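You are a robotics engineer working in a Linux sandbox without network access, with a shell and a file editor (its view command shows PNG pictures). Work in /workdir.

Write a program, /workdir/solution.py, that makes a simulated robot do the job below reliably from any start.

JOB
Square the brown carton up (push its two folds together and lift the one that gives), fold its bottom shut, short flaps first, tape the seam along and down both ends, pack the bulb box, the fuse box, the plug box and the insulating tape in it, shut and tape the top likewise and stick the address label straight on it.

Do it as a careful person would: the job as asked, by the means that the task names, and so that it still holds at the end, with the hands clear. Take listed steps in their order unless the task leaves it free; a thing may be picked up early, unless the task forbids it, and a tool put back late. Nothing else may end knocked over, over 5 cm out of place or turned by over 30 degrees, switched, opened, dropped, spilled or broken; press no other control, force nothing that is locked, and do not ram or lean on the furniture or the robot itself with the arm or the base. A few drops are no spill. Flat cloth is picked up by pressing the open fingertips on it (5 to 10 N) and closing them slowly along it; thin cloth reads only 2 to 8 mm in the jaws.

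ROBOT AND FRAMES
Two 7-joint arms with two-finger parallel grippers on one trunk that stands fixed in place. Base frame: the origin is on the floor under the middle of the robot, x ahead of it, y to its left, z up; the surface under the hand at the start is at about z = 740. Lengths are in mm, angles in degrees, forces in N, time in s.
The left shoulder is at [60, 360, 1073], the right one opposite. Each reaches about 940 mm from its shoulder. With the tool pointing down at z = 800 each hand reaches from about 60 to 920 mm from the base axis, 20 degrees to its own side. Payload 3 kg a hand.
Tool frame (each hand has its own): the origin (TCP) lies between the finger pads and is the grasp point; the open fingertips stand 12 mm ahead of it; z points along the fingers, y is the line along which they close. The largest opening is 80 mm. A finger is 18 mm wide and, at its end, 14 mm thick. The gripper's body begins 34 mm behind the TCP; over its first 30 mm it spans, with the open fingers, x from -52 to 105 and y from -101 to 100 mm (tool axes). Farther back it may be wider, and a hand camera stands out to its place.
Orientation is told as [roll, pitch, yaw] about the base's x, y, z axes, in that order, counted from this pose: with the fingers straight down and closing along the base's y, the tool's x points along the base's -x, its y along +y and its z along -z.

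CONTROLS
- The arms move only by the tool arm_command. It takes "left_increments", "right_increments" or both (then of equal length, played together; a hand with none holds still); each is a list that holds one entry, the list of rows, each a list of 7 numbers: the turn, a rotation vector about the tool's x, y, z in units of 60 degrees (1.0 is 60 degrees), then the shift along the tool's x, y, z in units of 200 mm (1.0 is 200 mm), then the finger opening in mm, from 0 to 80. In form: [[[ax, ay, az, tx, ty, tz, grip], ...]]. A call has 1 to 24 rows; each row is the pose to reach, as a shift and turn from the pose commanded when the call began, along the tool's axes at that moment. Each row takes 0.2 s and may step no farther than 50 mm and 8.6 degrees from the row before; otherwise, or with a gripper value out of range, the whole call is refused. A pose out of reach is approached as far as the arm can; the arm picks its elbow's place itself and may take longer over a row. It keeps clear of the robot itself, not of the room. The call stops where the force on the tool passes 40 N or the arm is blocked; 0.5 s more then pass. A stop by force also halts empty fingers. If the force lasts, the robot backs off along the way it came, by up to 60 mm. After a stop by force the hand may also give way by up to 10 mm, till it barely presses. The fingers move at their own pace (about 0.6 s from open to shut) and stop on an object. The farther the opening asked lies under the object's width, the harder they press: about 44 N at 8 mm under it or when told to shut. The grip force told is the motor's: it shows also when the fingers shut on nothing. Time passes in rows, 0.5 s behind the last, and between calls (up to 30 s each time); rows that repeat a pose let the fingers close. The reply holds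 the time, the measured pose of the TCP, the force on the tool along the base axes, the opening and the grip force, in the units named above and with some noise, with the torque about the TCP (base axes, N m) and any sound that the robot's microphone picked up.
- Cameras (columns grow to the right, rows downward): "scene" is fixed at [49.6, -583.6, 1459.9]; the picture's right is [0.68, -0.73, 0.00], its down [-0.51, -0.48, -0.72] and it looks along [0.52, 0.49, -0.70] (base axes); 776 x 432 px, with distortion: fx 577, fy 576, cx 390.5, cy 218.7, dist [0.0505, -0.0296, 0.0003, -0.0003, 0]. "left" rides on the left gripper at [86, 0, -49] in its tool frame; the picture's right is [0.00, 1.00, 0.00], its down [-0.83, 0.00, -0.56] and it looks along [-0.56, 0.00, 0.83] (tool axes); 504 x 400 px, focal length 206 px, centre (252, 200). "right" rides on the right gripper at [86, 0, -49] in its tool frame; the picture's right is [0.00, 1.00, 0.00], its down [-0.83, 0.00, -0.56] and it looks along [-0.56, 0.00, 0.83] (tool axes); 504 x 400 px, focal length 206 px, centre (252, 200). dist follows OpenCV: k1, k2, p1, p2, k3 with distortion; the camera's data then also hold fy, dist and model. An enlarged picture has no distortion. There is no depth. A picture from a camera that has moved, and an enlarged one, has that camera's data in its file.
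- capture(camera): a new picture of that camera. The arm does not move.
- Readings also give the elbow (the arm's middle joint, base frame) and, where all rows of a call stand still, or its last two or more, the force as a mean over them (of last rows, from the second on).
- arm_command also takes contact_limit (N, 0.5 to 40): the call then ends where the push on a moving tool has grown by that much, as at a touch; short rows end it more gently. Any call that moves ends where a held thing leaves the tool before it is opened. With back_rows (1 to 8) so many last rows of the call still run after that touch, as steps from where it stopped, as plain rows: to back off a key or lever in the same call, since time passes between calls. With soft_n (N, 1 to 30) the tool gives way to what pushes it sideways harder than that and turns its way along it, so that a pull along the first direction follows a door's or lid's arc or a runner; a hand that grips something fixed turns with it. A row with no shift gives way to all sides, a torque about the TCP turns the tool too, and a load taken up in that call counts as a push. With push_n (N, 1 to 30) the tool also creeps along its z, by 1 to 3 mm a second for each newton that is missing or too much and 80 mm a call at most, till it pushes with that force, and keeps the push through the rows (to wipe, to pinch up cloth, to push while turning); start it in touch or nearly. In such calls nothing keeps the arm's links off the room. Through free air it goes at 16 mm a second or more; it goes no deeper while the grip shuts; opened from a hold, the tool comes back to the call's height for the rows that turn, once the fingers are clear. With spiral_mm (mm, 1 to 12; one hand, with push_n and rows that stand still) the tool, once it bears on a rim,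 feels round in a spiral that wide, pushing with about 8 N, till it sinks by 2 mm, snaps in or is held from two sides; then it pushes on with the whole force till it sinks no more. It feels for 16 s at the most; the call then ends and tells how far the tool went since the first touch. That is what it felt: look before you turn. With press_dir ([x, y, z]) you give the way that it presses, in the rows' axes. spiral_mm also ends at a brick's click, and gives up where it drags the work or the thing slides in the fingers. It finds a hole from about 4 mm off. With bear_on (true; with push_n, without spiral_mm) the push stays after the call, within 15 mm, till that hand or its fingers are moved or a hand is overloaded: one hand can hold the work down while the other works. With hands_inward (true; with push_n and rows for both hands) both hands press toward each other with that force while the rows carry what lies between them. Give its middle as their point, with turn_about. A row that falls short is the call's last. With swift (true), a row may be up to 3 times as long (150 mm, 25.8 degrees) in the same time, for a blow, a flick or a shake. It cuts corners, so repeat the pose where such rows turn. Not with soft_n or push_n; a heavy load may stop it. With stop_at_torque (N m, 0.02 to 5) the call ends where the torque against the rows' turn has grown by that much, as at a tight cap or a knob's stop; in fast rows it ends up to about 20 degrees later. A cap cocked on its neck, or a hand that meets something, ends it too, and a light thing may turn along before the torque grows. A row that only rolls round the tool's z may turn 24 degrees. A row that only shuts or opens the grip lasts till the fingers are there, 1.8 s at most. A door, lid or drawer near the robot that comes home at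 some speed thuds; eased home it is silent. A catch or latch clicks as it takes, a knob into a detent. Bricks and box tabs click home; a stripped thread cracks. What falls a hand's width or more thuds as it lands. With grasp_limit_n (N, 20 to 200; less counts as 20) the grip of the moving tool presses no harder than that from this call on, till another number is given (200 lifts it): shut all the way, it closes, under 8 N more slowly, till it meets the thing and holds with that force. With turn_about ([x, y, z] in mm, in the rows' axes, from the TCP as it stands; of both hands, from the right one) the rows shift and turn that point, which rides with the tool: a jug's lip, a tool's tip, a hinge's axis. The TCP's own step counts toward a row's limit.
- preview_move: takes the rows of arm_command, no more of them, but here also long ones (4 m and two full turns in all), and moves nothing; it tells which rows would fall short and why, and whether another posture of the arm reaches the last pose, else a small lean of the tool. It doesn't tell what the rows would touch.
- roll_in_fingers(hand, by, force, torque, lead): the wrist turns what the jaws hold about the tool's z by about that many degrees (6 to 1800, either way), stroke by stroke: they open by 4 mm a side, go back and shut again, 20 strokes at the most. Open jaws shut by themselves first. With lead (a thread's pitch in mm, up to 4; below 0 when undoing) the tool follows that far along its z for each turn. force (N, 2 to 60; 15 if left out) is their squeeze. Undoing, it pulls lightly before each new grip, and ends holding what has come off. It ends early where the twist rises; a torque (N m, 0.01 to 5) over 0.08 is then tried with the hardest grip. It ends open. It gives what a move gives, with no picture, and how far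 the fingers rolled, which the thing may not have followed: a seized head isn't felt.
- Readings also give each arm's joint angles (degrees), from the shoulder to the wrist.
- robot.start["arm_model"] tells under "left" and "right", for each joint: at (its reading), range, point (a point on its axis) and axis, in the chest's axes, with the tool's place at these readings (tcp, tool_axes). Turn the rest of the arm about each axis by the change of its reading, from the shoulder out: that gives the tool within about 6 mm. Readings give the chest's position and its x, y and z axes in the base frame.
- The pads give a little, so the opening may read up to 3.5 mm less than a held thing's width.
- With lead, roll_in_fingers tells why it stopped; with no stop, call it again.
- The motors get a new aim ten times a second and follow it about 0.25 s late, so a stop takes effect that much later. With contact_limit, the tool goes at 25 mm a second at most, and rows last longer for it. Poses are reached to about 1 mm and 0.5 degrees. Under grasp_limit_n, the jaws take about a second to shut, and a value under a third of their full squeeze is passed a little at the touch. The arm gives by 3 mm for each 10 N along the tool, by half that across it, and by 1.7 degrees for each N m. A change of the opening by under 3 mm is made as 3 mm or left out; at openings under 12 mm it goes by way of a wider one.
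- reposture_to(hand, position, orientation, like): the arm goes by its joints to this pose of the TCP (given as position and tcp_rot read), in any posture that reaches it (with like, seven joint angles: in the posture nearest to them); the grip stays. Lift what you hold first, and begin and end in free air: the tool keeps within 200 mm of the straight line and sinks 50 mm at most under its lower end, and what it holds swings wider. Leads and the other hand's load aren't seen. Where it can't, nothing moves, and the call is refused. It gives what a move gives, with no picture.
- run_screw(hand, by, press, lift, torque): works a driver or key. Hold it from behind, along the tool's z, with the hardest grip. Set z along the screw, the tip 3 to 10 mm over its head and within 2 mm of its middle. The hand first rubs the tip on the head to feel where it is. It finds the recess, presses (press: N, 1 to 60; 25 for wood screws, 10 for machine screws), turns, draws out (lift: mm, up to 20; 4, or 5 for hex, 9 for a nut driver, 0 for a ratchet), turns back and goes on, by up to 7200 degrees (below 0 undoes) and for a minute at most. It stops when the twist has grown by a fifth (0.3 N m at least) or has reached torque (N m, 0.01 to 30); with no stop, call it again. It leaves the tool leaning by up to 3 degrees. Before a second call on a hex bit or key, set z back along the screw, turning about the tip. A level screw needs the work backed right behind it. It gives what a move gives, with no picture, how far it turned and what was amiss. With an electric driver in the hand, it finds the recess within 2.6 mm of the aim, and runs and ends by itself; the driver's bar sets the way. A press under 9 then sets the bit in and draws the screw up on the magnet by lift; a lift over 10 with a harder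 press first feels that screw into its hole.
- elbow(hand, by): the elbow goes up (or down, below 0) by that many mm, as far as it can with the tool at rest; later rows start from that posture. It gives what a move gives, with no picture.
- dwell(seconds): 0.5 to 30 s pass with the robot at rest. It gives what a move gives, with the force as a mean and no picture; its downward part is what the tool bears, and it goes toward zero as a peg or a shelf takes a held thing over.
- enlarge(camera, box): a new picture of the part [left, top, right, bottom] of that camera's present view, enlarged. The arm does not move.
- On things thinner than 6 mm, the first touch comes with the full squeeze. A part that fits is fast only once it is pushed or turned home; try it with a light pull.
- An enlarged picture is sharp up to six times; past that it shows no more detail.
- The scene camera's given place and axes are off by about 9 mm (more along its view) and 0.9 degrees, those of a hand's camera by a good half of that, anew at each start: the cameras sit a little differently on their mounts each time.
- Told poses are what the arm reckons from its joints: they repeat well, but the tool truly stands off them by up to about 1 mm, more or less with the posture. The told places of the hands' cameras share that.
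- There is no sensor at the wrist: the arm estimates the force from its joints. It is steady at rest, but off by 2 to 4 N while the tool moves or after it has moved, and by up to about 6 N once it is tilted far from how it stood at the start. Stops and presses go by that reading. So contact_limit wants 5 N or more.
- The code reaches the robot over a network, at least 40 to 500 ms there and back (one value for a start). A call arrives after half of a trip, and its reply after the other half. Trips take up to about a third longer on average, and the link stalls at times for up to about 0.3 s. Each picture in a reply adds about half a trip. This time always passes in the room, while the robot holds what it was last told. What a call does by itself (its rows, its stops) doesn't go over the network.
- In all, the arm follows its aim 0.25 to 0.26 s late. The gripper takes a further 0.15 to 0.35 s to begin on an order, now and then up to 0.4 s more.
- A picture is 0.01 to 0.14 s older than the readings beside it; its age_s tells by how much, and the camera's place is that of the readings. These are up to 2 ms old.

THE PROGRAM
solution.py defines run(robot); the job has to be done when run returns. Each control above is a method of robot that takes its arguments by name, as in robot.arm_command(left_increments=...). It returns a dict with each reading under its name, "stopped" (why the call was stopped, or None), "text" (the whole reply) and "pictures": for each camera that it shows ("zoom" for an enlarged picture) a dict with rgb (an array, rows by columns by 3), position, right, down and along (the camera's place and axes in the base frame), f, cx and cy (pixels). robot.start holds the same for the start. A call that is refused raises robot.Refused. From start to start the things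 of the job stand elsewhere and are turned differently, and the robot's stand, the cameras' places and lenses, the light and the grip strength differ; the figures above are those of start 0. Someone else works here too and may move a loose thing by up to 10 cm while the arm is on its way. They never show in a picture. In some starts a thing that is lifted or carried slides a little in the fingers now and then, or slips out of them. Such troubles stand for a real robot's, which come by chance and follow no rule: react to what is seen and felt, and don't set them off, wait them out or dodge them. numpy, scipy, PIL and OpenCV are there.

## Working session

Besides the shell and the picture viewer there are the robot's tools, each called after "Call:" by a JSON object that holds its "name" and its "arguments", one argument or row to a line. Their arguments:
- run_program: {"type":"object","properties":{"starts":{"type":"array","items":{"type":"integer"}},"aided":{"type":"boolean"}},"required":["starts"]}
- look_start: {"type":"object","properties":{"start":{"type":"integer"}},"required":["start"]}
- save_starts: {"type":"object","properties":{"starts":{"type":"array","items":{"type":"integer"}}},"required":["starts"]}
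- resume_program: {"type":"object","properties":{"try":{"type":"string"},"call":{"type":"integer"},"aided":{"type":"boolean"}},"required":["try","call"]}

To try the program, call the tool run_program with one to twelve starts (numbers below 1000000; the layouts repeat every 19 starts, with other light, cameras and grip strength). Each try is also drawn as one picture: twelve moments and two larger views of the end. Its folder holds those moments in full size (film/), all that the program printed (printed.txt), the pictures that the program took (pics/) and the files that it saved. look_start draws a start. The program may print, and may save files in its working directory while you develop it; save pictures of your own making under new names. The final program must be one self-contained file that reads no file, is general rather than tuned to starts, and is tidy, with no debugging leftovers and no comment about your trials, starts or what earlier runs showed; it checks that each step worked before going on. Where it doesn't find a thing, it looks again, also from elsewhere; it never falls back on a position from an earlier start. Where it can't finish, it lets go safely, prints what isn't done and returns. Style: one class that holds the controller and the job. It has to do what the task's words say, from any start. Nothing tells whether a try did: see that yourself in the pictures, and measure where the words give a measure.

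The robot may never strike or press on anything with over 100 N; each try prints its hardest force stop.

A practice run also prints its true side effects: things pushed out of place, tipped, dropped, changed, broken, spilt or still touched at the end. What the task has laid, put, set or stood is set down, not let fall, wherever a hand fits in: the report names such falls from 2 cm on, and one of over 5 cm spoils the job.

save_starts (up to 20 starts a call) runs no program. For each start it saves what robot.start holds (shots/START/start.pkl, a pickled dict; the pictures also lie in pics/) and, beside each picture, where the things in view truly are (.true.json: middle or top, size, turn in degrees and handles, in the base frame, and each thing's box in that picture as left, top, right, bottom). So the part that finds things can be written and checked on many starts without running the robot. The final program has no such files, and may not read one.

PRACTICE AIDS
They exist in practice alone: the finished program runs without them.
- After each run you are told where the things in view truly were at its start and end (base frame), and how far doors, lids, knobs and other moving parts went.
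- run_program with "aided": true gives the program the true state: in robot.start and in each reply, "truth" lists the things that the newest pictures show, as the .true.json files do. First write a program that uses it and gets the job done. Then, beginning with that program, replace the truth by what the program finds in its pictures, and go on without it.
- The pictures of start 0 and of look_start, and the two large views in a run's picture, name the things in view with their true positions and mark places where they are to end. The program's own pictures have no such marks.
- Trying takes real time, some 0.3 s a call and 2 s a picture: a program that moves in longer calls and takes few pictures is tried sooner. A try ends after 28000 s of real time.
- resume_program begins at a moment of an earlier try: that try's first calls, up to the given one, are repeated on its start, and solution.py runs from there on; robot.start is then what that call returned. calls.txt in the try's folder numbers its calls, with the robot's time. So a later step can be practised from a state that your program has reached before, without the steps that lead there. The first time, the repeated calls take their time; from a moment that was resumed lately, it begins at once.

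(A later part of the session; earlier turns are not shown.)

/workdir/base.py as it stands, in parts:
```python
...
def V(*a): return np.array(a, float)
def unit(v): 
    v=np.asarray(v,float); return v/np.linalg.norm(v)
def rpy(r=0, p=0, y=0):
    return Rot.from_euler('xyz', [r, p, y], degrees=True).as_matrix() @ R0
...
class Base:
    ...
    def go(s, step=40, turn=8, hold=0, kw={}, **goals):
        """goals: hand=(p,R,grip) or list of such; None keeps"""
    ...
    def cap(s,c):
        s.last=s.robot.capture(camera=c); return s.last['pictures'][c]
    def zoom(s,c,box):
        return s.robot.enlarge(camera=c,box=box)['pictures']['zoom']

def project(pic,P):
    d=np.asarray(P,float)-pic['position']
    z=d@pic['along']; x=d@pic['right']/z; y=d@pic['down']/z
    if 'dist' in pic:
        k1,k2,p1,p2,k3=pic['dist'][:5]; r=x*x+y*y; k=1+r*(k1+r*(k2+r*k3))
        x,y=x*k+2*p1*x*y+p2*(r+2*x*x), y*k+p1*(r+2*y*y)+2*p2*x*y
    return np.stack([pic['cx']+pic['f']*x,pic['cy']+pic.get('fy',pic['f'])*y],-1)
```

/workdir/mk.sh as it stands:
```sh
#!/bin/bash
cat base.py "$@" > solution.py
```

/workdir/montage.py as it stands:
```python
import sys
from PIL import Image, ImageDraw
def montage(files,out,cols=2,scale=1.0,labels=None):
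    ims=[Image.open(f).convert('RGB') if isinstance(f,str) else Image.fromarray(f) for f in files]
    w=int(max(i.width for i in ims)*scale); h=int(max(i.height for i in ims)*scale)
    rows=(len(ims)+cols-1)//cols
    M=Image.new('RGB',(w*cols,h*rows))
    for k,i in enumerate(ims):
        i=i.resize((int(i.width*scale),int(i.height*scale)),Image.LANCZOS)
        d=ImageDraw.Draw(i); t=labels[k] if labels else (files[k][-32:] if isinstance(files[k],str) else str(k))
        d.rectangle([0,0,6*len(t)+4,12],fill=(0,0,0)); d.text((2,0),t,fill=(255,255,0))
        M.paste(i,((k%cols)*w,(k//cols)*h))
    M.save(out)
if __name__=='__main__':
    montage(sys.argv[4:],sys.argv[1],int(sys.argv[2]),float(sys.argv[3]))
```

View /workdir/v/a.png

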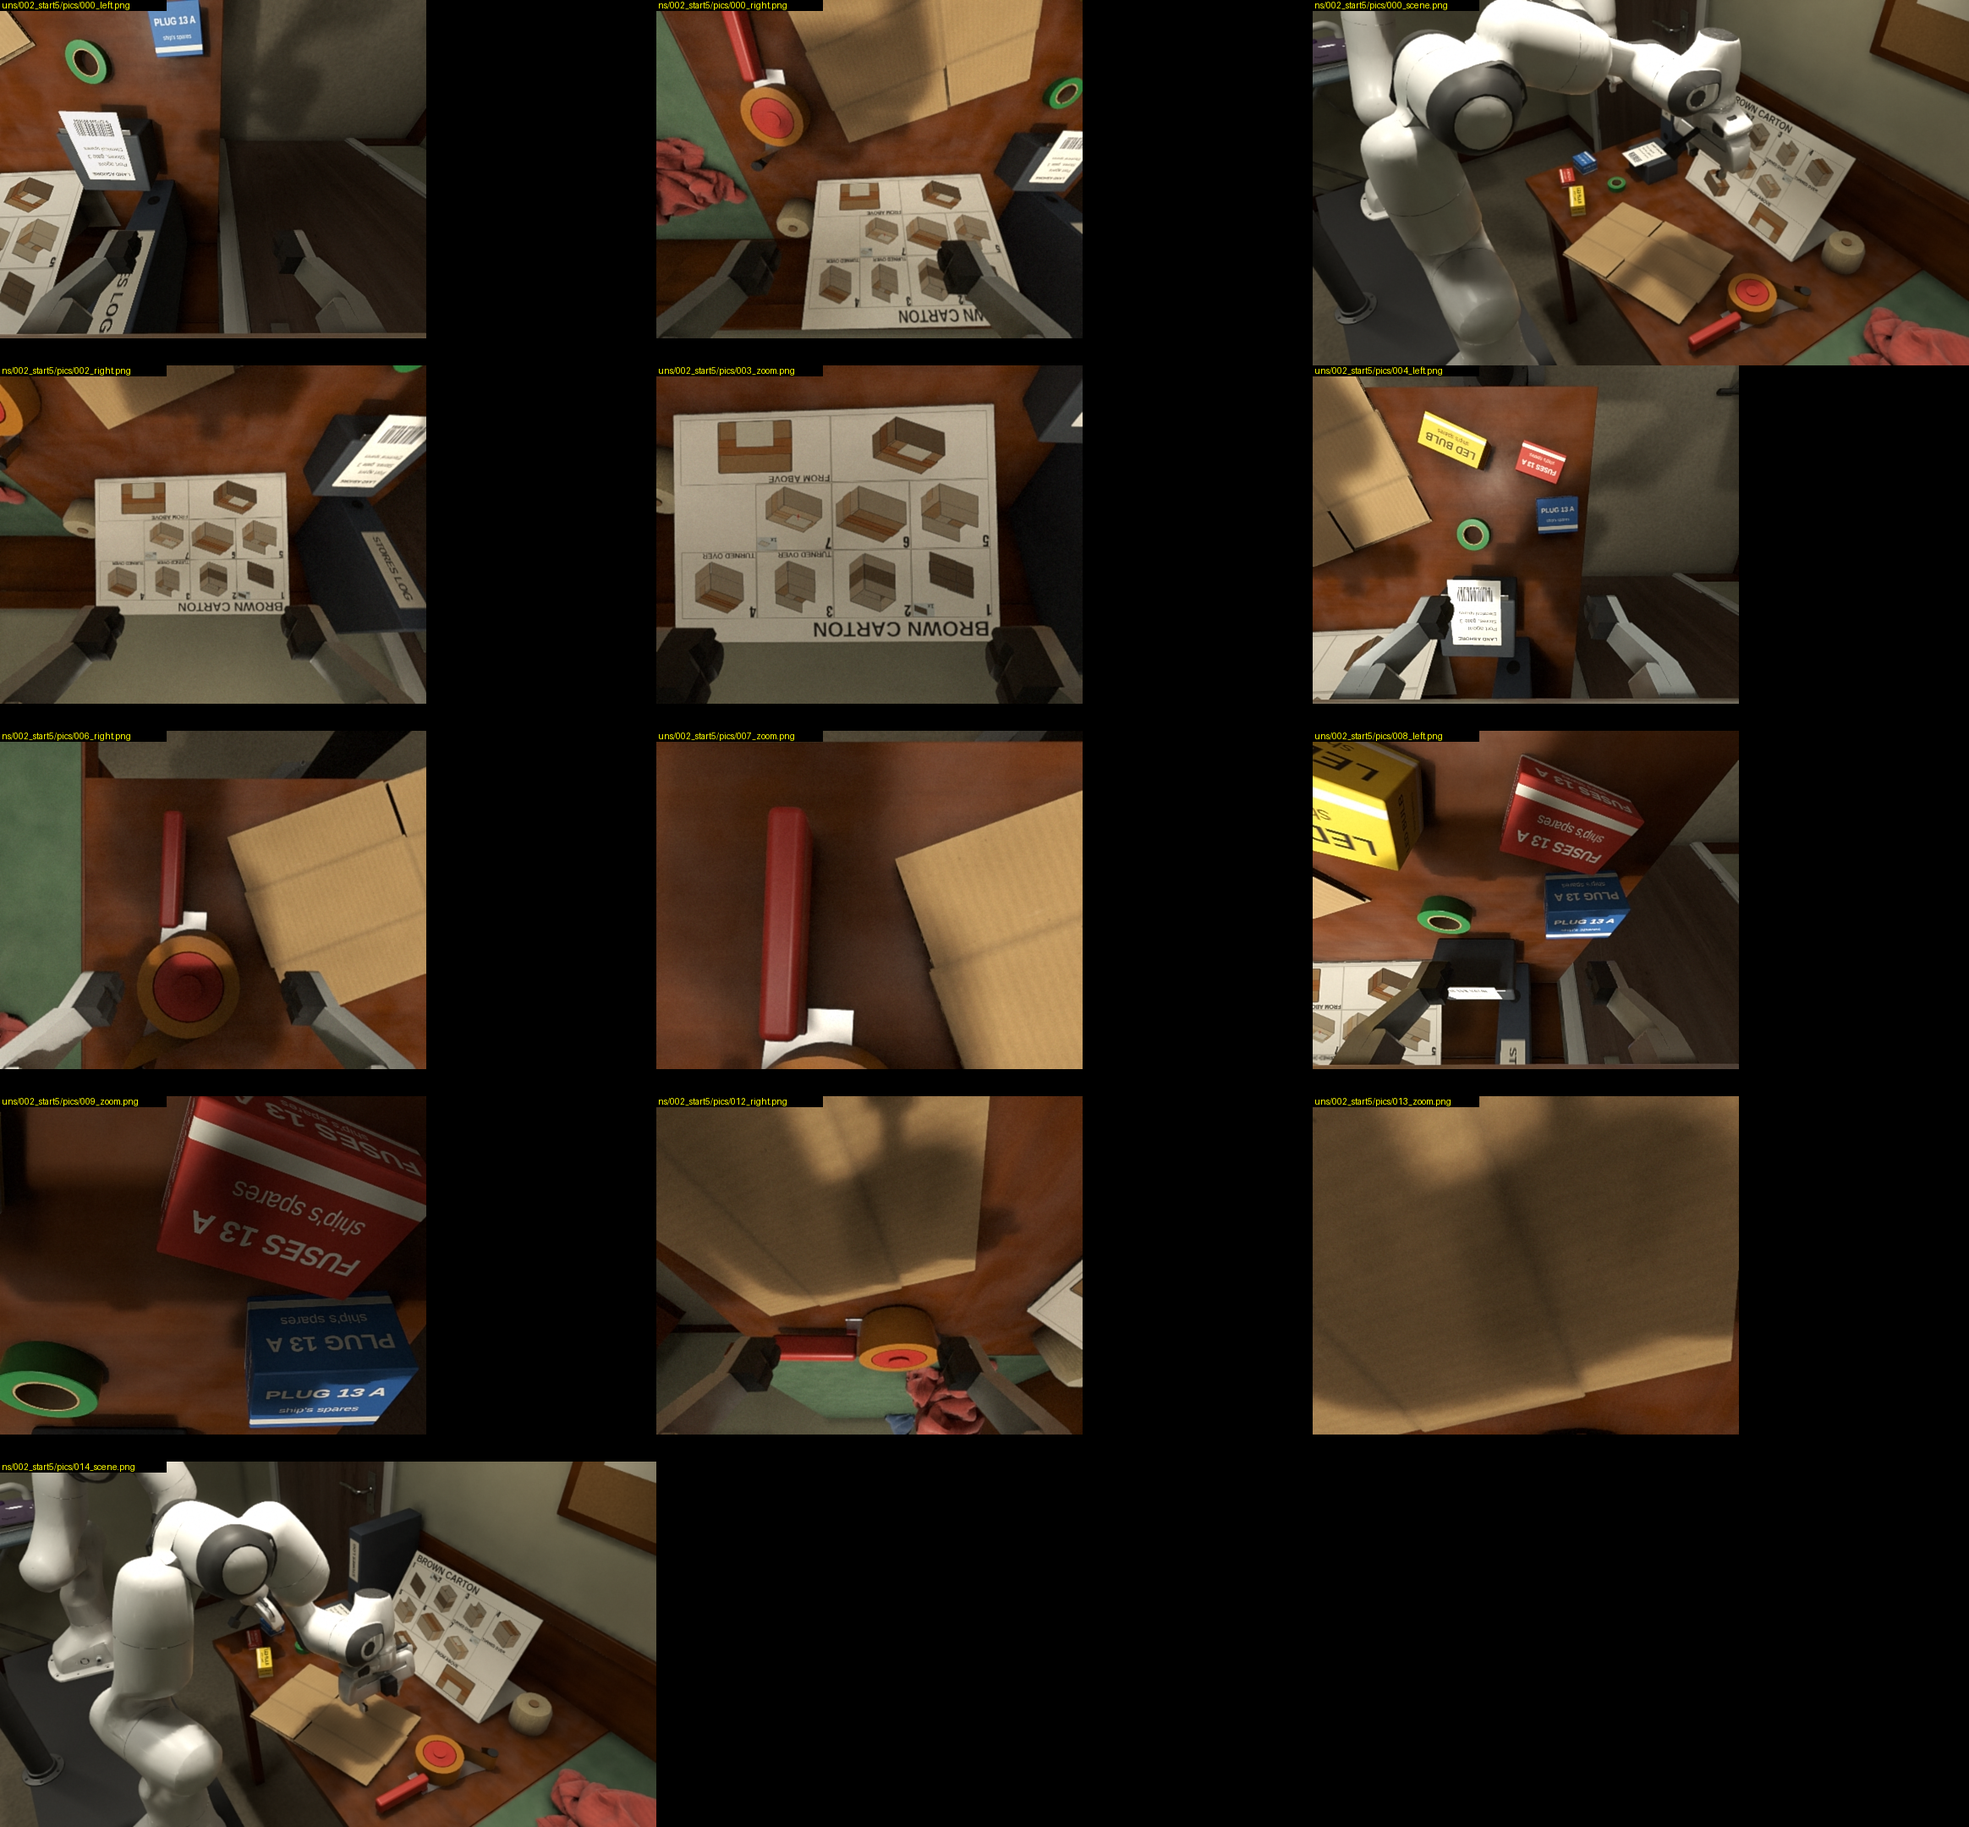

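```bash
cd /workdir; cat > e1.py <<'E'
import pickle
def run(robot):
    s=Base(robot)
    s.go(right=(V(600,-200,1050),rpy(0,-25,0)),left=(V(560,200,1000),rpy(0,20,0)))
    s.cap('right')
    for b in [[110,125,225,185],[225,125,340,185],[110,170,225,260],[225,170,340,260]]: s.zoom('right',b)
    s.go(right=(V(660,-500,920),rpy(0,34,0)))
    s.cap('right'); s.zoom('right',[190,150,320,330])
    pickle.dump(s.last.get('truth'),open('truth.pkl','wb'))
    s.go(right=(V(690,-390,830),rpy(0,-15,-90)))
    s.cap('right');  s.zoom('right',[190,120,330,240])
    s.go(right=(V(690,-390,950),rpy(0,0,-90)))
    s.go(right=(V(690,-600,950),rpy(0,0,90)))
    s.go(right=(V(690,-620,830),rpy(0,-15,90)))
    s.cap('right');  s.zoom('right',[190,120,330,240])
    s.go(right=(V(690,-620,950),rpy(0,0,90)))
    s.go(right=(V(520,-480,880),rpy(0,0,0)))
    s.cap('right');  s.zoom('right',[170,60,310,180])
E
./mk.sh e1.py
```

```text
(no output)
```

Call:
{"name": "run_program", "arguments": {
  "starts": [5],
  "aided": true
}}

```text
start 5: the program ran to its end; ended at 21 s after 21 calls; force stops 0; side effects: none; picture: runs/003_start5/film.png
truly, at the start (base frame, mm): bulb box middle [429.0, 35.0, 760.0], turned -114.0 degrees; brown carton inside top [422.0, -187.0, 818.0], turned -70.0 degrees; fuse box middle [455.0, 156.0, 752.0], turned -109.0 degrees; plug box middle [531.0, 182.0, 760.0], turned 94.0 degrees; insulating tape middle [567.0, 45.0, 749.0], turned -177.0 degrees; address label middle [676.0, 57.0, 815.0], turned -92.0 degrees; label feeder middle [702.0, 56.0, 777.0], turned -92.0 degrees; box file middle [913.0, 115.0, 890.0], turned -88.0 degrees; brown carton back top flap middle [599.0, -282.0, 751.0], turned to 0.0 degrees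 (shut 90.0, open 0.0); brown carton back wall middle [515.0, -313.0, 751.0], turned to 178.0 degrees (shut 90.0, open 0.0); brown carton right wall middle [528.0, -346.0, 744.0], turned to 2.0 degrees (shut 90.0, open 0.0); red tape gun middle [569.0, -509.0, 769.0], turned -3.0 degrees; brown carton back bottom flap middle [432.0, -343.0, 751.0], turned to 0.0 degrees (shut 90.0, open 0.0); brown carton right bottom flap middle [448.0, -375.0, 744.0], turned to -0.0 degrees (shut 90.0, open 0.0); brown carton front top flap middle [547.0, -141.0, 742.0], turned to 0.0 degrees (shut 90.0, open 0.0); carton leaflet middle [870.0, -244.0, 873.0], turned -87.0 degrees
truly, at the end (base frame, mm): bulb box middle [429.0, 35.0, 760.0], turned -114.0 degrees; brown carton inside top [422.0, -187.0, 818.0], turned -70.0 degrees; fuse box middle [455.0, 156.0, 752.0], turned -109.0 degrees; plug box middle [531.0, 182.0, 760.0], turned 94.0 degrees; insulating tape middle [567.0, 45.0, 749.0], turned -177.0 degrees; address label middle [676.0, 57.0, 815.0], turned -92.0 degrees; red tape gun middle [569.0, -509.0, 769.0], turned -3.0 degrees; brown carton right bottom flap middle [448.0, -375.0, 744.0], turned to -0.0 degrees (shut 90.0, open 0.0); brown carton right wall middle [528.0, -346.0, 744.0], turned to 2.0 degrees (shut 90.0, open 0.0); brown carton back bottom flap middle [432.0, -343.0, 751.0], turned to 0.0 degrees (shut 90.0, open 0.0); brown carton back wall middle [515.0, -313.0, 751.0], turned to 178.0 degrees (shut 90.0, open 0.0); brown carton back top flap middle [599.0, -282.0, 751.0], turned to 0.0 degrees (shut 90.0, open 0.0); label feeder middle [702.0, 56.0, 777.0], turned -92.0 degrees; brown carton front bottom flap middle [380.0, -202.0, 742.0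], turned to 0.0 degrees (shut 90.0, open 0.0); brown carton front top flap middle [547.0, -141.0, 742.0], turned to 0.0 degrees (shut 90.0, open 0.0); brown carton left bottom flap middle [372.0, -168.0, 748.0], turned to 0.0 degrees (shut 90.0, open 0.0)
truly, parts that move: brown carton back top flap turns from 90 (shut) to 0 (open) degrees: 0 at the start, 0 to 0 on the way, 0 at the end; brown carton back wall turns from 90 (shut) to 0 (open) degrees: 178 at the start, 178 to 178 on the way, 178 at the end; brown carton right wall turns from 90 (shut) to 0 (open) degrees: 2 at the start, 2 to 2 on the way, 2 at the end; brown carton back bottom flap turns from 90 (shut) to 0 (open) degrees: 0 at the start, 0 to 0 on the way, 0 at the end; brown carton right bottom flap turns from 90 (shut) to 0 (open) degrees: -0 at the start, -0 to -0 on the way, -0 at the end; brown carton front top flap turns from 90 (shut) to 0 (open) degrees: 0 at the start, 0 to 0 on the way, 0 at the end; brown carton left top flap turns from 90 (shut) to 0 (open) degrees: 0 at the start, 0 to 0 on the way, 0 at the end; brown carton left wall turns from 90 (shut) to 0 (open) degrees: 2 at the start, 2 to 2 on the way, 2 at the end
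```

```bash
cd /workdir; R=$(ls -d runs/* | tail -1); ls $R/pics | grep png | tr '\n' ' '; python3 -c "
from PIL import Image
import glob
from montage import montage
import numpy as np
f=sorted(glob.glob('$R/pics/*zoom.png'))
montage([np.array(Image.open(x).rotate(180)) for x in f[:4][::-1]],'v/a.png',2,1.3)
f=sorted(glob.glob('$R/pics/*.png'))[8:]
montage(f,'v/b.png',4,0.9)
"
```

```text
000_left.png 000_right.png 000_scene.png 002_right.png 003_zoom.png 004_zoom.png 005_zoom.png 006_zoom.png 008_right.png 009_zoom.png 012_right.png 013_zoom.png 018_right.png 019_zoom.png 023_right.png 024_zoom.png 
```

View /workdir/v/a.png

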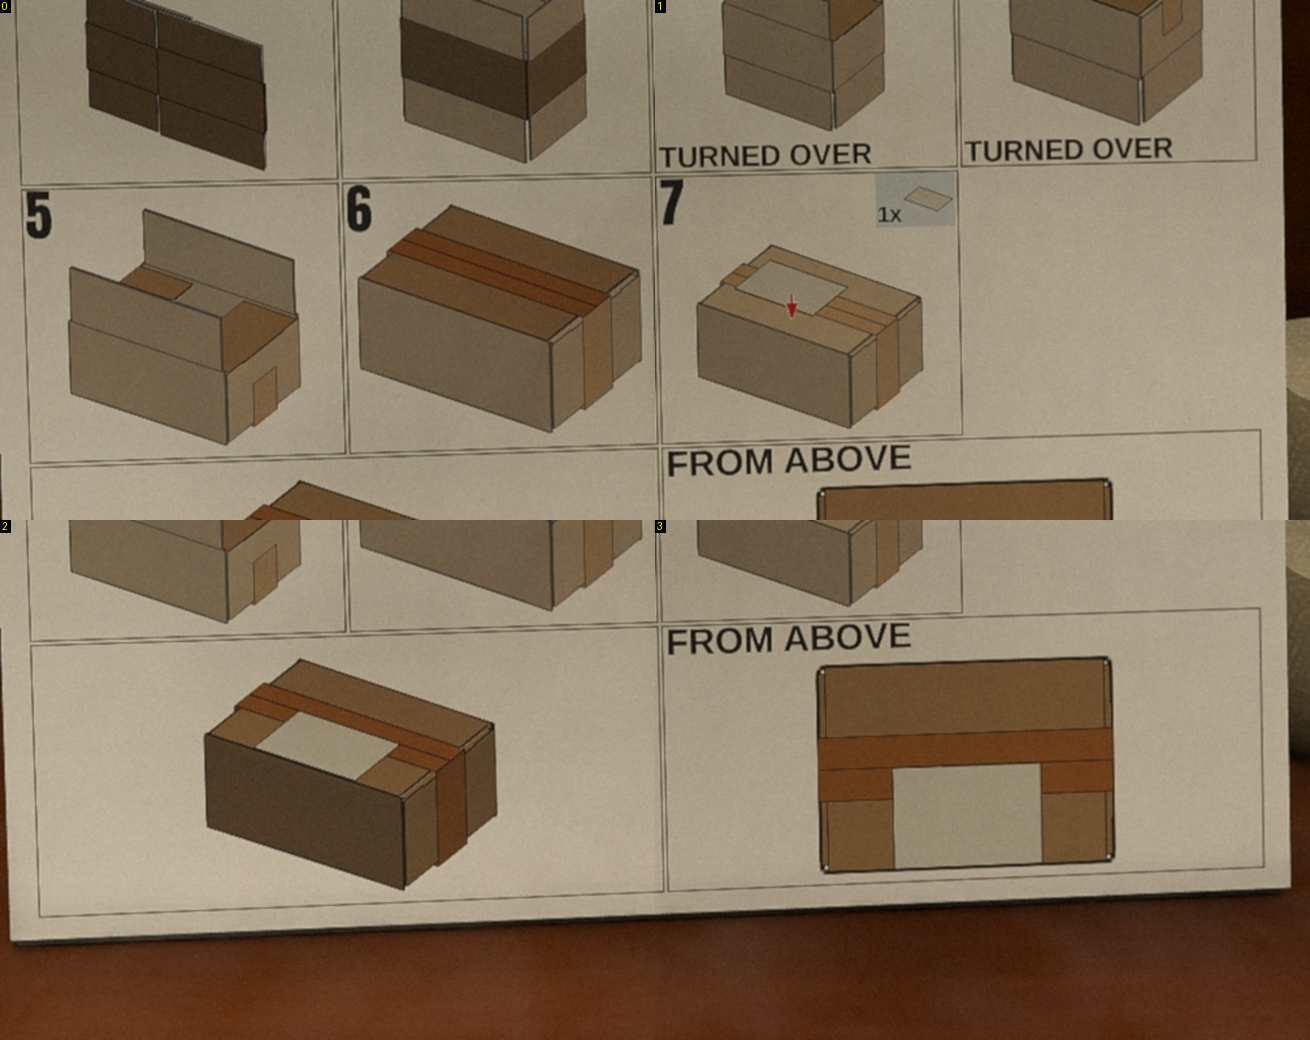

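View /workdir/v/b.png

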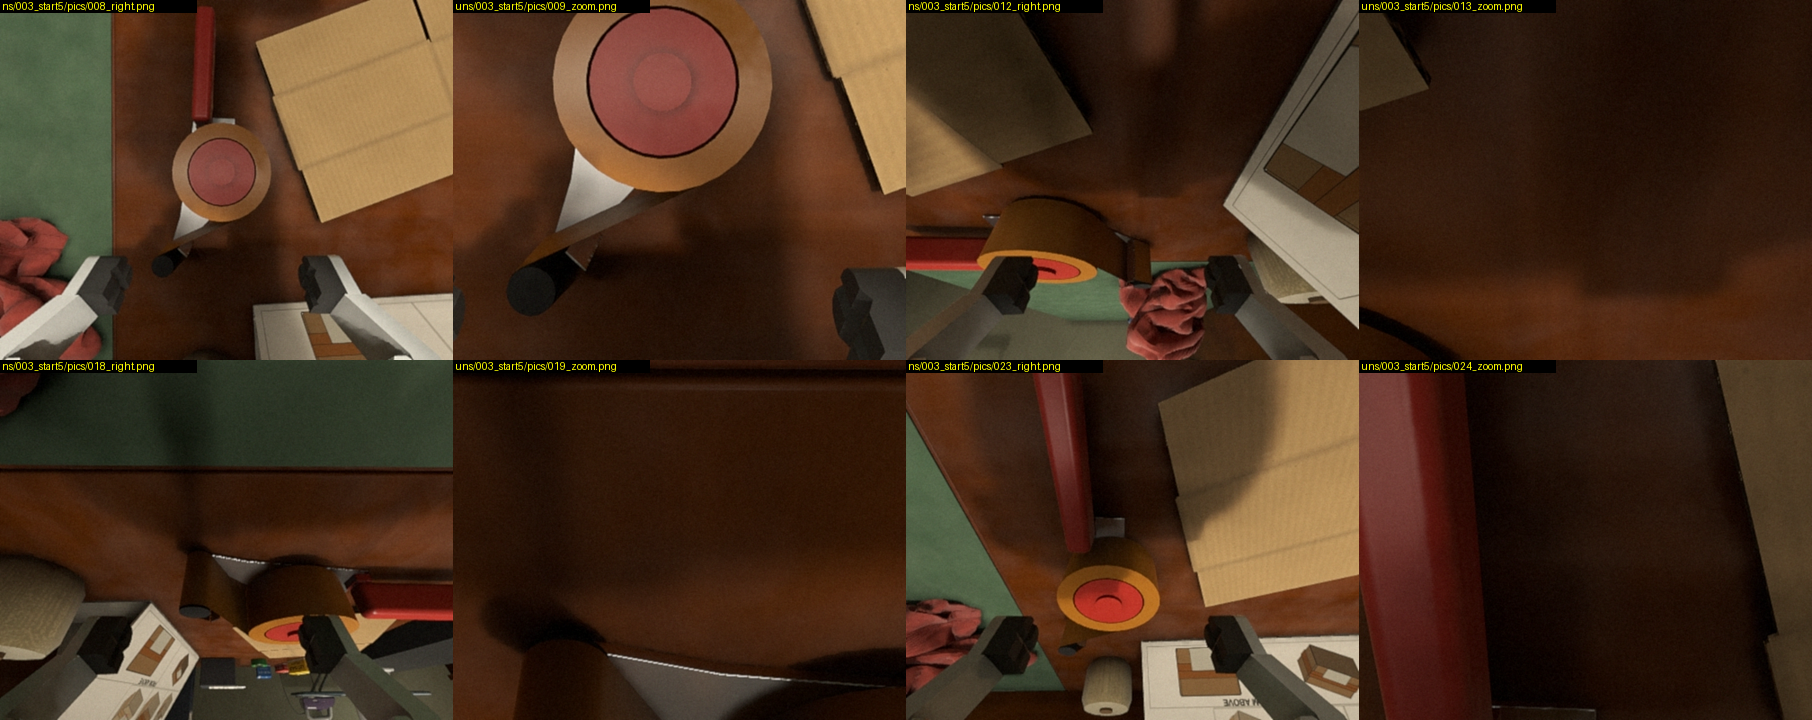

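```bash
cd /workdir; python3 -c "
import json
seen=set()
for s in [5,6,9,14]:
  for c in ['scene','left','right']:
    for t in json.load(open(f'shots/{s}/pics/000_{c}.true.json'))['things']:
        if (s==5 or s==14) and (s,t['name']) not in seen and any(k in t['name'] for k in ['gun','carton','label']): 
            seen.add((s,t['name'])); t.pop('box',0); print(s,json.dumps(t).replace('.0,',',').replace('.0]',']').replace('\"','').replace('brown carton ',''))
"
cat > e1.py <<'E'
import pickle
def look(s,h,target,dist,az,el,half=50):
    a=np.radians(az); e=np.radians(el)
    along=V(np.cos(a)*np.cos(e),np.sin(a)*np.cos(e),-np.sin(e)); right=V(-np.sin(a),np.cos(a),0); down=np.cross(along,right)
    Rc=np.column_stack([right,down,along]); Tc=np.column_stack([[0,1,0],unit([-0.8269,0,-0.5623]),unit([-0.5623,0,0.8269])])
    R=Rc@Tc.T; p=target-dist*along-R@V(86,0,-49)
    q=s.cmd[h][0].copy(); q[2]=max(q[2],920); q2=p.copy(); q2[2]=max(p[2],920)
    s.go(**{h:[(q,None),(q2,R),(p,R)]})
    pic=s.cap(h); u=project(pic,target); r=half*206/dist
    s.zoom(h,[u[0]-r*1.26,u[1]-r,u[0]+r*1.26,u[1]+r])
def run(robot):
    s=Base(robot)
    T=V(700,-550,770)
    look(s,'right',T,190,0,90)
    look(s,'right',T,190,-110,55)
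    look(s,'right',T,190,-60,45)
    look(s,'right',T,190,70,50)
    look(s,'right',T,220,170,65)
    look(s,'right',V(540,-520,770),200,-70,50,70)
    look(s,'right',V(560,-520,770),200,70,50,70)
    look(s,'left',V(640,57,800),200,0,60,70)
    look(s,'left',V(640,57,800),200,-60,45,70)
E
./mk.sh e1.py
```

```text
5 {name: inside, top: [422, -187, 818], size: [208, 138], yaw: -70.0}
5 {name: address label, centre: [676, 57, 815], size: [76, 114, 0], yaw: -92, tilt: 0, foot_top_z: [814, 816]}
5 {name: label feeder, centre: [702, 56, 777], size: [120, 118, 75], yaw: -92, tilt: 0, foot_top_z: [740, 815]}
5 {name: back top flap, centre: [599, -282, 751], handles: [[627, -272, 751]], moves: turns, axis: [-0.34, 0.94, 0], pivot: [563, -295, 751], now: 0, shut_open: [90, 0]}
5 {name: back wall, centre: [515, -313, 751], moves: turns, axis: [-0.94, -0.34, 0], pivot: [553, -416, 749], now: 178, shut_open: [90, 0]}
5 {name: right wall, centre: [528, -346, 744], moves: turns, axis: [-0.94, -0.34, 0], pivot: [502, -275, 743], now: 2, shut_open: [90, 0]}
5 {name: red tape gun, centre: [569, -509, 769], size: [307, 125, 58], yaw: -3, tilt: 0, foot_top_z: [740, 798], handles: [[474, -522, 769]]}
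5 {name: back bottom flap, centre: [432, -343, 751], handles: [[416, -387, 751]], moves: turns, axis: [0.34, -0.94, 0], pivot: [468, -330, 751], now: 0, shut_open: [90, 0]}
5 {name: right bottom flap, centre: [448, -375, 744], handles: [[412, -362, 744]], moves: turns, axis: [-0.34, 0.94, -0.03], pivot: [484, -362, 744], now: -0, shut_open: [90, 0]}
5 {name: front top flap, centre: [547, -141, 742], handles: [[575, -131, 742]], moves: turns, axis: [0.34, -0.94, 0], pivot: [511, -154, 742], now: 0, shut_open: [90, 0]}
5 {name: carton leaflet, centre: [870, -244, 873], size: [420, 193, 265], yaw: -87, tilt: 0, foot_top_z: [740, 1005]}
14 {name: inside, top: [520, 24, 818], size: [208, 138], yaw: 177.0}
14 {name: address label, centre: [558, 225, 815], size: [76, 114, 0], yaw: -90, tilt: 0, foot_top_z: [814, 816]}
14 {name: label feeder, centre: [584, 225, 777], size: [120, 118, 75], yaw: -90, tilt: 0, foot_top_z: [740, 815]}
14 {name: left wall, centre: [553, -23, 748], moves: turns, axis: [0.06, 1, 0], pivot: [478, -18, 749], now: 2, shut_open: [90, 0]}
14 {name: left top flap, centre: [548, -107, 748], handles: [[546, -137, 748]], moves: turns, axis: [1, -0.06, -0.03], pivot: [550, -69, 748], now: 0, shut_open: [90, 0]}
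14 {name: front top flap, centre: [513, -109, 742], handles: [[511, -139, 742]], moves: turns, axis: [-1, 0.06, 0], pivot: [515, -71, 742], now: 0, shut_open: [90, 0]}
14 {name: back wall, centre: [368, -12, 751], moves: turns, axis: [0.06, 1, 0], pivot: [258, -6, 749], now: 178, shut_open: [90, 0]}
14 {name: back top flap, centre: [363, -101, 751], handles: [[361, -131, 751]], moves: turns, axis: [1, -0.06, 0], pivot: [365, -63, 751], now: 0, shut_open: [90, 0]}
14 {name: left bottom flap, centre: [557, 62, 748], handles: [[535, 93, 749]], moves: turns, axis: [-1, 0.06, 0.03], pivot: [555, 24, 748], now: 0, shut_open: [90, 0]}
14 {name: front bottom flap, centre: [523, 68, 742], handles: [[560, 96, 742]], moves: turns, axis: [1, -0.06, 0], pivot: [520, 30, 742], now: 0, shut_open: [90, 0]}
14 {name: right top flap, centre: [328, -95, 744], handles: [[327, -125, 744]], moves: turns, axis: [-1, 0.06, 0.03], pivot: [330, -57, 744], now: -0, shut_open: [90, 0]}
14 {name: back bottom flap, centre: [373, 76, 751], handles: [[339, 108, 751]], moves: turns, axis: [-1, 0.06, 0], pivot: [371, 38, 751], now: 0, shut_open: [90, 0]}
```

Call:
{"name": "run_program", "arguments": {
  "starts": [5]
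}}

```text
start 5: the program ran to its end; ended at 15 s after 27 calls; force stops 0; side effects: none; picture: runs/004_start5/film.png
truly, at the start (base frame, mm): bulb box middle [429.0, 35.0, 760.0], turned -114.0 degrees; brown carton inside top [422.0, -187.0, 818.0], turned -70.0 degrees; fuse box middle [455.0, 156.0, 752.0], turned -109.0 degrees; plug box middle [531.0, 182.0, 760.0], turned 94.0 degrees; insulating tape middle [567.0, 45.0, 749.0], turned -177.0 degrees; address label middle [676.0, 57.0, 815.0], turned -92.0 degrees; label feeder middle [702.0, 56.0, 777.0], turned -92.0 degrees; box file middle [913.0, 115.0, 890.0], turned -88.0 degrees; brown carton back top flap middle [599.0, -282.0, 751.0], turned to 0.0 degrees (shut 90.0, open 0.0); brown carton back wall middle [515.0, -313.0, 751.0], turned to 178.0 degrees (shut 90.0, open 0.0); brown carton right wall middle [528.0, -346.0, 744.0], turned to 2.0 degrees (shut 90.0, open 0.0); red tape gun middle [569.0, -509.0, 769.0], turned -3.0 degrees; brown carton back bottom flap middle [432.0, -343.0, 751.0], turned to 0.0 degrees (shut 90.0, open 0.0); brown carton right bottom flap middle [448.0, -375.0, 744.0], turned to -0.0 degrees (shut 90.0, open 0.0); brown carton front top flap middle [547.0, -141.0, 742.0], turned to 0.0 degrees (shut 90.0, open 0.0); carton leaflet middle [870.0, -244.0, 873.0], turned -87.0 degrees
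truly, at the end (base frame, mm): brown carton middle [464.0, -172.0, 742.0], turned -70.0 degrees; bulb box middle [429.0, 35.0, 760.0], turned -114.0 degrees; brown carton inside top [422.0, -187.0, 818.0], turned -70.0 degrees; fuse box middle [455.0, 156.0, 752.0], turned -109.0 degrees; plug box middle [531.0, 182.0, 760.0], turned 94.0 degrees; insulating tape middle [567.0, 45.0, 749.0], turned -177.0 degrees; address label middle [676.0, 57.0, 815.0], turned -92.0 degrees; label feeder middle [702.0, 56.0, 777.0], turned -92.0 degrees; red tape gun middle [569.0, -509.0, 769.0], turned -3.0 degrees; twine spool middle [888.0, -525.0, 779.0], turned 90.0 degrees; brown carton left top flap middle [532.0, -110.0, 748.0], turned to 0.0 degrees (shut 90.0, open 0.0); box file middle [913.0, 115.0, 890.0], turned -88.0 degrees; brown carton front top flap middle [547.0, -141.0, 742.0], turned to 0.0 degrees (shut 90.0, open 0.0); brown carton left wall middle [452.0, -139.0, 748.0], turned to 2.0 degrees (shut 90.0, open 0.0); brown carton right top flap middle [607.0, -316.0, 744.0], turned to -0.0 degrees (shut 90.0, open 0.0); red t-shirt middle [777.0, -812.0, 784.0], its own corners (two of the hem, then the upper outer ends) [[870.0, -804.0, 743.0], [766.0, -831.0, 742.0], [857.0, -683.0, 752.0], [846.0, -872.0, 741.0]], the middle of its top edge [666.0, -780.0, 745.0], 12% lying open
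truly, parts that move: brown carton back top flap turns from 90 (shut) to 0 (open) degrees: 0 at the start, 0 to 0 on the way, 0 at the end; brown carton back wall turns from 90 (shut) to 0 (open) degrees: 178 at the start, 178 to 178 on the way, 178 at the end; brown carton right wall turns from 90 (shut) to 0 (open) degrees: 2 at the start, 2 to 2 on the way, 2 at the end; brown carton back bottom flap turns from 90 (shut) to 0 (open) degrees: 0 at the start, 0 to 0 on the way, 0 at the end; brown carton right bottom flap turns from 90 (shut) to 0 (open) degrees: -0 at the start, -0 to -0 on the way, -0 at the end; brown carton front top flap turns from 90 (shut) to 0 (open) degrees: 0 at the start, 0 to 0 on the way, 0 at the end; brown carton right top flap turns from 90 (shut) to 0 (open) degrees: -0 at the start, -0 to -0 on the way, -0 at the end; brown carton left top flap turns from 90 (shut) to 0 (open) degrees: 0 at the start, 0 to 0 on the way, 0 at the end
```

```bash
cd /workdir; R=$(ls -d runs/* | tail -1); python3 -c "
from PIL import Image
import glob
from montage import montage
import numpy as np
f=sorted(glob.glob('$R/pics/*zoom.png'))
montage([(255*(np.array(Image.open(x).convert('RGB'))/255)**0.55).astype('uint8') for x in f],'v/a.png',3,1.0)
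"
```

```text
(no output)
```

View /workdir/v/a.png

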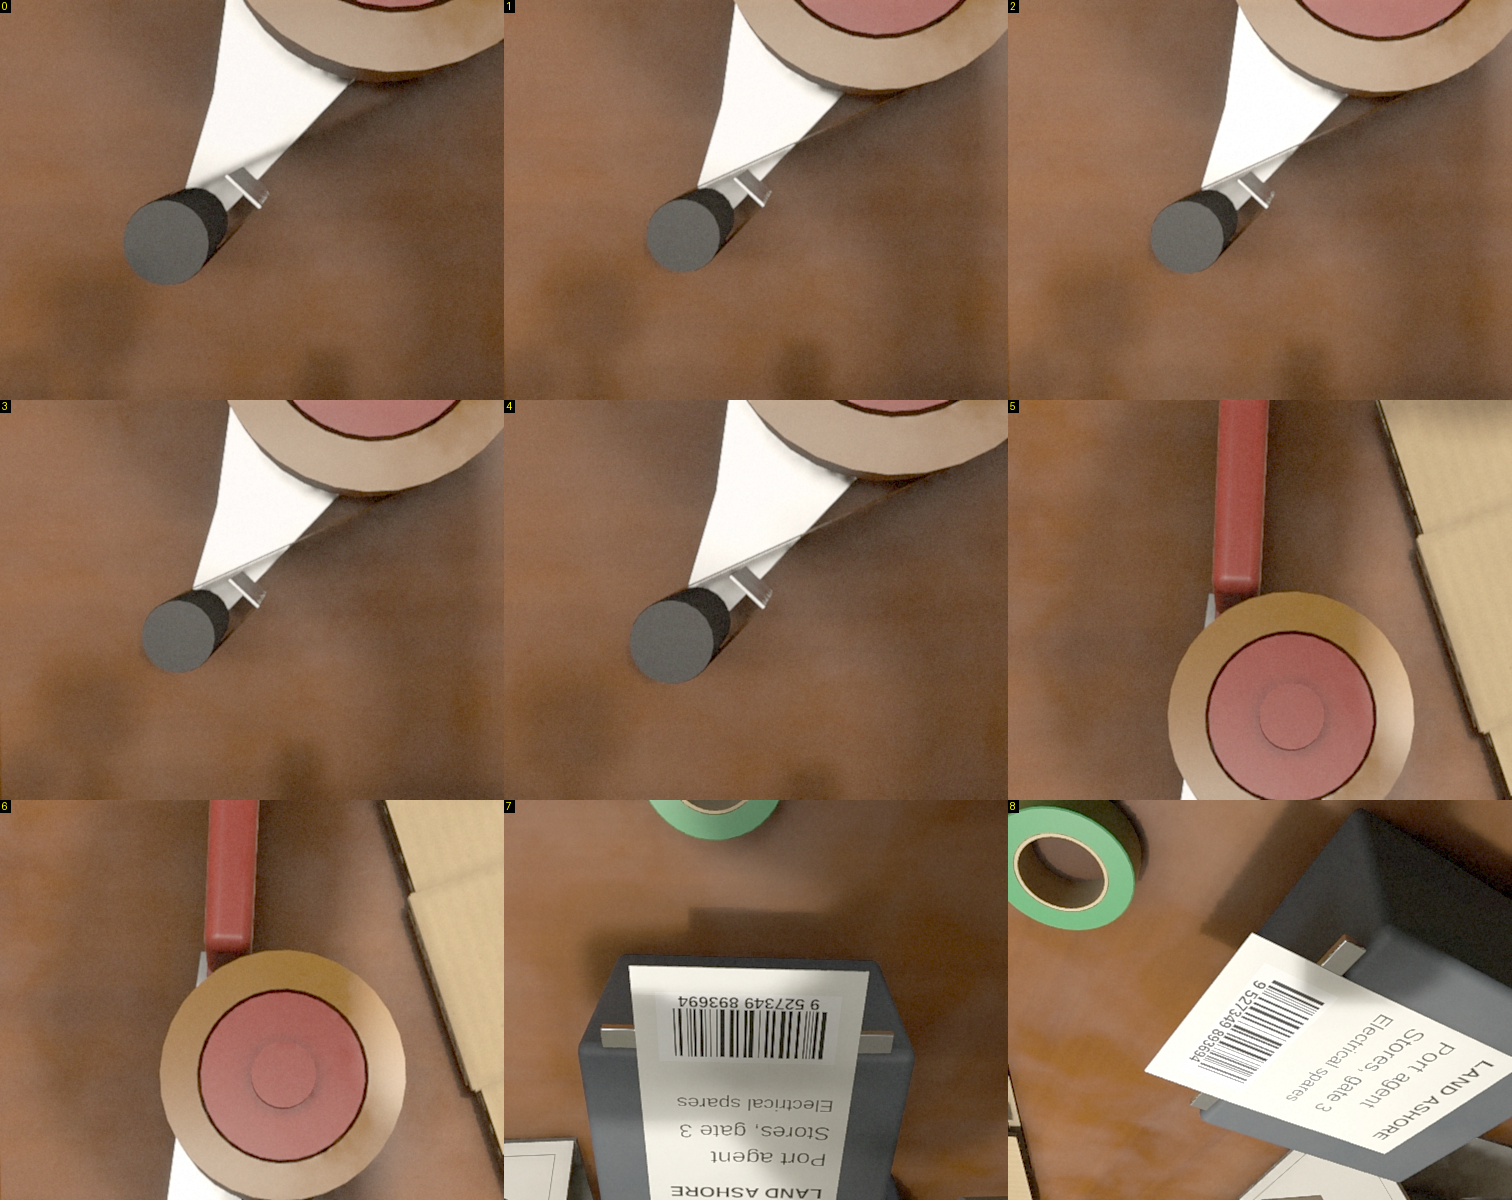

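```bash
cd /workdir; cat > dbg.py <<'E'
import pickle, json
class Logged:
    """development wrapper: logs every call"""
    def __init__(s,robot):
        s._r=robot; s.start=robot.start; s.Refused=robot.Refused; s.f=open('log.txt','w'); s.n=0; s.truth={}; s.rec=[]
        s._t(robot.start)
    def _t(s,r):
        t=r.get('truth')
        if t:
            for x in (t['things'] if isinstance(t,dict) else t): s.truth[x['name'].replace('brown carton ','')]=x
    def note(s,*a): print('#',*a,file=s.f,flush=True)
    def __getattr__(s,name):
        fn=getattr(s._r,name)
        def call(**kw):
            s.n+=1
            try: r=fn(**kw)
            except Exception as e:
                print(s.n,name,'EXC',e,file=s.f,flush=True); raise
            s._t(r)
            hs=[h for h in ('left','right') if h+'_increments' in kw or kw.get('hand')==h] or (['left','right'] if name=='dwell' else [])
            o={k:v for k,v in kw.items() if 'incr' not in k}
            line=f"{s.n} {name[:7]} t{r.get('time')} {o or ''} {r.get('stopped') or ''}"
            if name!='preview_move':
                for h in hs: line+=f" |{h[0]} {r[h+'_position']} {r[h+'_tcp_rot']} F{r[h+'_force']} T{r[h+'_torque']} w{r[h+'_gripper_width']} g{r[h+'_grip_force']:.0f} q{[int(x) for x in r[h+'_joint angles']]}".replace(', ',' ')
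            extra=[l for l in r['text'].split('\n') if l and not l.startswith(('time','left_','right_','chest','left joints','right joints','truth'))]
            if extra and name not in('capture','enlarge'): line+=' >>'+' / '.join(extra)[:400]
            print(line,file=s.f,flush=True)
            return r
        return call
    def ang(s): return {k:v['now'] for k,v in s.truth.items() if 'now' in v}
E
cat > mk.sh <<'E'
#!/bin/bash
cat base.py dbg.py "$@" > solution.py
E
sed -i 's/s=Base(robot)/s=Base(Logged(robot))/' e1.py; ./mk.sh e1.py
```

```text
(no output)
```

Call:
{"name": "run_program", "arguments": {
  "starts": [5],
  "aided": true
}}

```text
start 5: the program ran to its end; ended at 15 s after 27 calls; force stops 0; side effects: none; picture: runs/005_start5/film.png
truly, at the start (base frame, mm): bulb box middle [429.0, 35.0, 760.0], turned -114.0 degrees; brown carton inside top [422.0, -187.0, 818.0], turned -70.0 degrees; fuse box middle [455.0, 156.0, 752.0], turned -109.0 degrees; plug box middle [531.0, 182.0, 760.0], turned 94.0 degrees; insulating tape middle [567.0, 45.0, 749.0], turned -177.0 degrees; address label middle [676.0, 57.0, 815.0], turned -92.0 degrees; label feeder middle [702.0, 56.0, 777.0], turned -92.0 degrees; box file middle [913.0, 115.0, 890.0], turned -88.0 degrees; brown carton back top flap middle [599.0, -282.0, 751.0], turned to 0.0 degrees (shut 90.0, open 0.0); brown carton back wall middle [515.0, -313.0, 751.0], turned to 178.0 degrees (shut 90.0, open 0.0); brown carton right wall middle [528.0, -346.0, 744.0], turned to 2.0 degrees (shut 90.0, open 0.0); red tape gun middle [569.0, -509.0, 769.0], turned -3.0 degrees; brown carton back bottom flap middle [432.0, -343.0, 751.0], turned to 0.0 degrees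 (shut 90.0, open 0.0); brown carton right bottom flap middle [448.0, -375.0, 744.0], turned to -0.0 degrees (shut 90.0, open 0.0); brown carton front top flap middle [547.0, -141.0, 742.0], turned to 0.0 degrees (shut 90.0, open 0.0); carton leaflet middle [870.0, -244.0, 873.0], turned -87.0 degrees
truly, at the end (base frame, mm): brown carton middle [464.0, -172.0, 742.0], turned -70.0 degrees; bulb box middle [429.0, 35.0, 760.0], turned -114.0 degrees; brown carton inside top [422.0, -187.0, 818.0], turned -70.0 degrees; fuse box middle [455.0, 156.0, 752.0], turned -109.0 degrees; plug box middle [531.0, 182.0, 760.0], turned 94.0 degrees; insulating tape middle [567.0, 45.0, 749.0], turned -177.0 degrees; address label middle [676.0, 57.0, 815.0], turned -92.0 degrees; label feeder middle [702.0, 56.0, 777.0], turned -92.0 degrees; red tape gun middle [569.0, -509.0, 769.0], turned -3.0 degrees; twine spool middle [888.0, -525.0, 779.0], turned 90.0 degrees; brown carton left top flap middle [532.0, -110.0, 748.0], turned to 0.0 degrees (shut 90.0, open 0.0); box file middle [913.0, 115.0, 890.0], turned -88.0 degrees; brown carton front top flap middle [547.0, -141.0, 742.0], turned to 0.0 degrees (shut 90.0, open 0.0); brown carton left wall middle [452.0, -139.0, 748.0], turned to 2.0 degrees (shut 90.0, open 0.0); brown carton right top flap middle [607.0, -316.0, 744.0], turned to -0.0 degrees (shut 90.0, open 0.0); red t-shirt middle [777.0, -812.0, 784.0], its own corners (two of the hem, then the upper outer ends) [[870.0, -804.0, 743.0], [766.0, -831.0, 742.0], [857.0, -683.0, 752.0], [846.0, -872.0, 741.0]], the middle of its top edge [666.0, -780.0, 745.0], 12% lying open
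truly, parts that move: brown carton back top flap turns from 90 (shut) to 0 (open) degrees: 0 at the start, 0 to 0 on the way, 0 at the end; brown carton back wall turns from 90 (shut) to 0 (open) degrees: 178 at the start, 178 to 178 on the way, 178 at the end; brown carton right wall turns from 90 (shut) to 0 (open) degrees: 2 at the start, 2 to 2 on the way, 2 at the end; brown carton back bottom flap turns from 90 (shut) to 0 (open) degrees: 0 at the start, 0 to 0 on the way, 0 at the end; brown carton right bottom flap turns from 90 (shut) to 0 (open) degrees: -0 at the start, -0 to -0 on the way, -0 at the end; brown carton front top flap turns from 90 (shut) to 0 (open) degrees: 0 at the start, 0 to 0 on the way, 0 at the end; brown carton right top flap turns from 90 (shut) to 0 (open) degrees: -0 at the start, -0 to -0 on the way, -0 at the end; brown carton left top flap turns from 90 (shut) to 0 (open) degrees: 0 at the start, 0 to 0 on the way, 0 at the end
```

```bash
cd /workdir; R=$(ls -d runs/* | tail -1); ls $R; grep arm_ $R/log.txt
```

```text
calls.txt
film
film.png
log.txt
pics
printed.txt
solution.py
1 arm_com t3.0   |r [725.6 -529.2 933.8] [-0.1 31.0 0.0] F[0.8 -1.4 -2.0] T[0.23 0.43 -0.27] w80.0 g0 q[-10 68 -4 27 -2 114 -14] >>right hand out of reach, approached as far as the arm can: row 9 (row 9: the arm is stretched; short by 31.0 mm and 3.0 degrees)
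4 arm_com t4.3   |r [721.1 -529.0 969.7] [-0.1 30.8 0.0] F[-0.1 -0.5 -2.9] T[0.14 0.16 -0.19] w80.0 g0 q[-10 65 -6 26 -2 117 -14] >>right hand out of reach, approached as far as the arm can: row 2 (row 2: the arm is stretched; short by 13.0 mm and 0.0 degrees)
7 arm_com t5.4   |r [721.5 -529.1 971.1] [-0.1 30.8 -0.1] F[-0.9 -0.9 -3.3] T[0.16 0.18 -0.22] w80.0 g0 q[-10 65 -6 26 -2 117 -14] >>right hand out of reach, approached as far as the arm can: row 1 (row 1: the arm is stretched; short by 20.0 mm and 0.0 degrees)
10 arm_com t6.5   |r [721.8 -527.9 972.1] [-0.2 30.7 -0.1] F[-0.7 -0.1 -3.3] T[0.05 0.25 -0.24] w80.0 g0 q[-10 65 -6 26 -2 117 -14] >>right hand out of reach, approached as far as the arm can: row 1 (row 1: the arm is stretched; short by 23.0 mm and 0.0 degrees)
13 arm_com t7.6   |r [721.4 -528.1 973.0] [-0.2 30.7 -0.1] F[-0.9 -0.9 -3.3] T[0.16 0.28 -0.28] w80.0 g0 q[-10 65 -6 26 -2 117 -14] >>right hand out of reach, approached as far as the arm can: row 1 (row 1: the arm is stretched; short by 22.0 mm and 0.0 degrees)
16 arm_com t8.7   |r [721.2 -528.1 975.4] [-0.2 30.6 0.0] F[-0.6 -0.2 -3.3] T[0.04 0.24 -0.19] w80.0 g0 q[-10 66 -6 24 -2 118 -14] >>right hand out of reach, approached as far as the arm can: row 1 (row 1: the arm is stretched; short by 11.0 mm and 0.0 degrees)
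19 arm_com t9.9   |r [721.2 -527.9 975.4] [-0.2 30.6 0.0] F[-0.6 -0.2 -3.4] T[0.04 0.27 -0.17] w80.0 g0 q[-10 66 -6 24 -2 118 -14] >>right hand out of reach, approached as far as the arm can: row 1 (row 1: the arm is stretched; short by 36.0 mm and 0.0 degrees)
22 arm_com t12.2   |l [621.7 56.4 917.8] [0.0 4.3 0.0] F[-0.8 1.6 0.0] T[-0.32 0.12 0.07] w80.0 g0 q[19 27 9 103 -2 53 29]
25 arm_com t15.0   |l [616.4 98.2 909.3] [-0.2 -10.8 -60.1] F[0.5 -1.4 2.3] T[0.21 -0.06 0.14] w80.0 g0 q[3 21 21 119 -2 31 -35]
```

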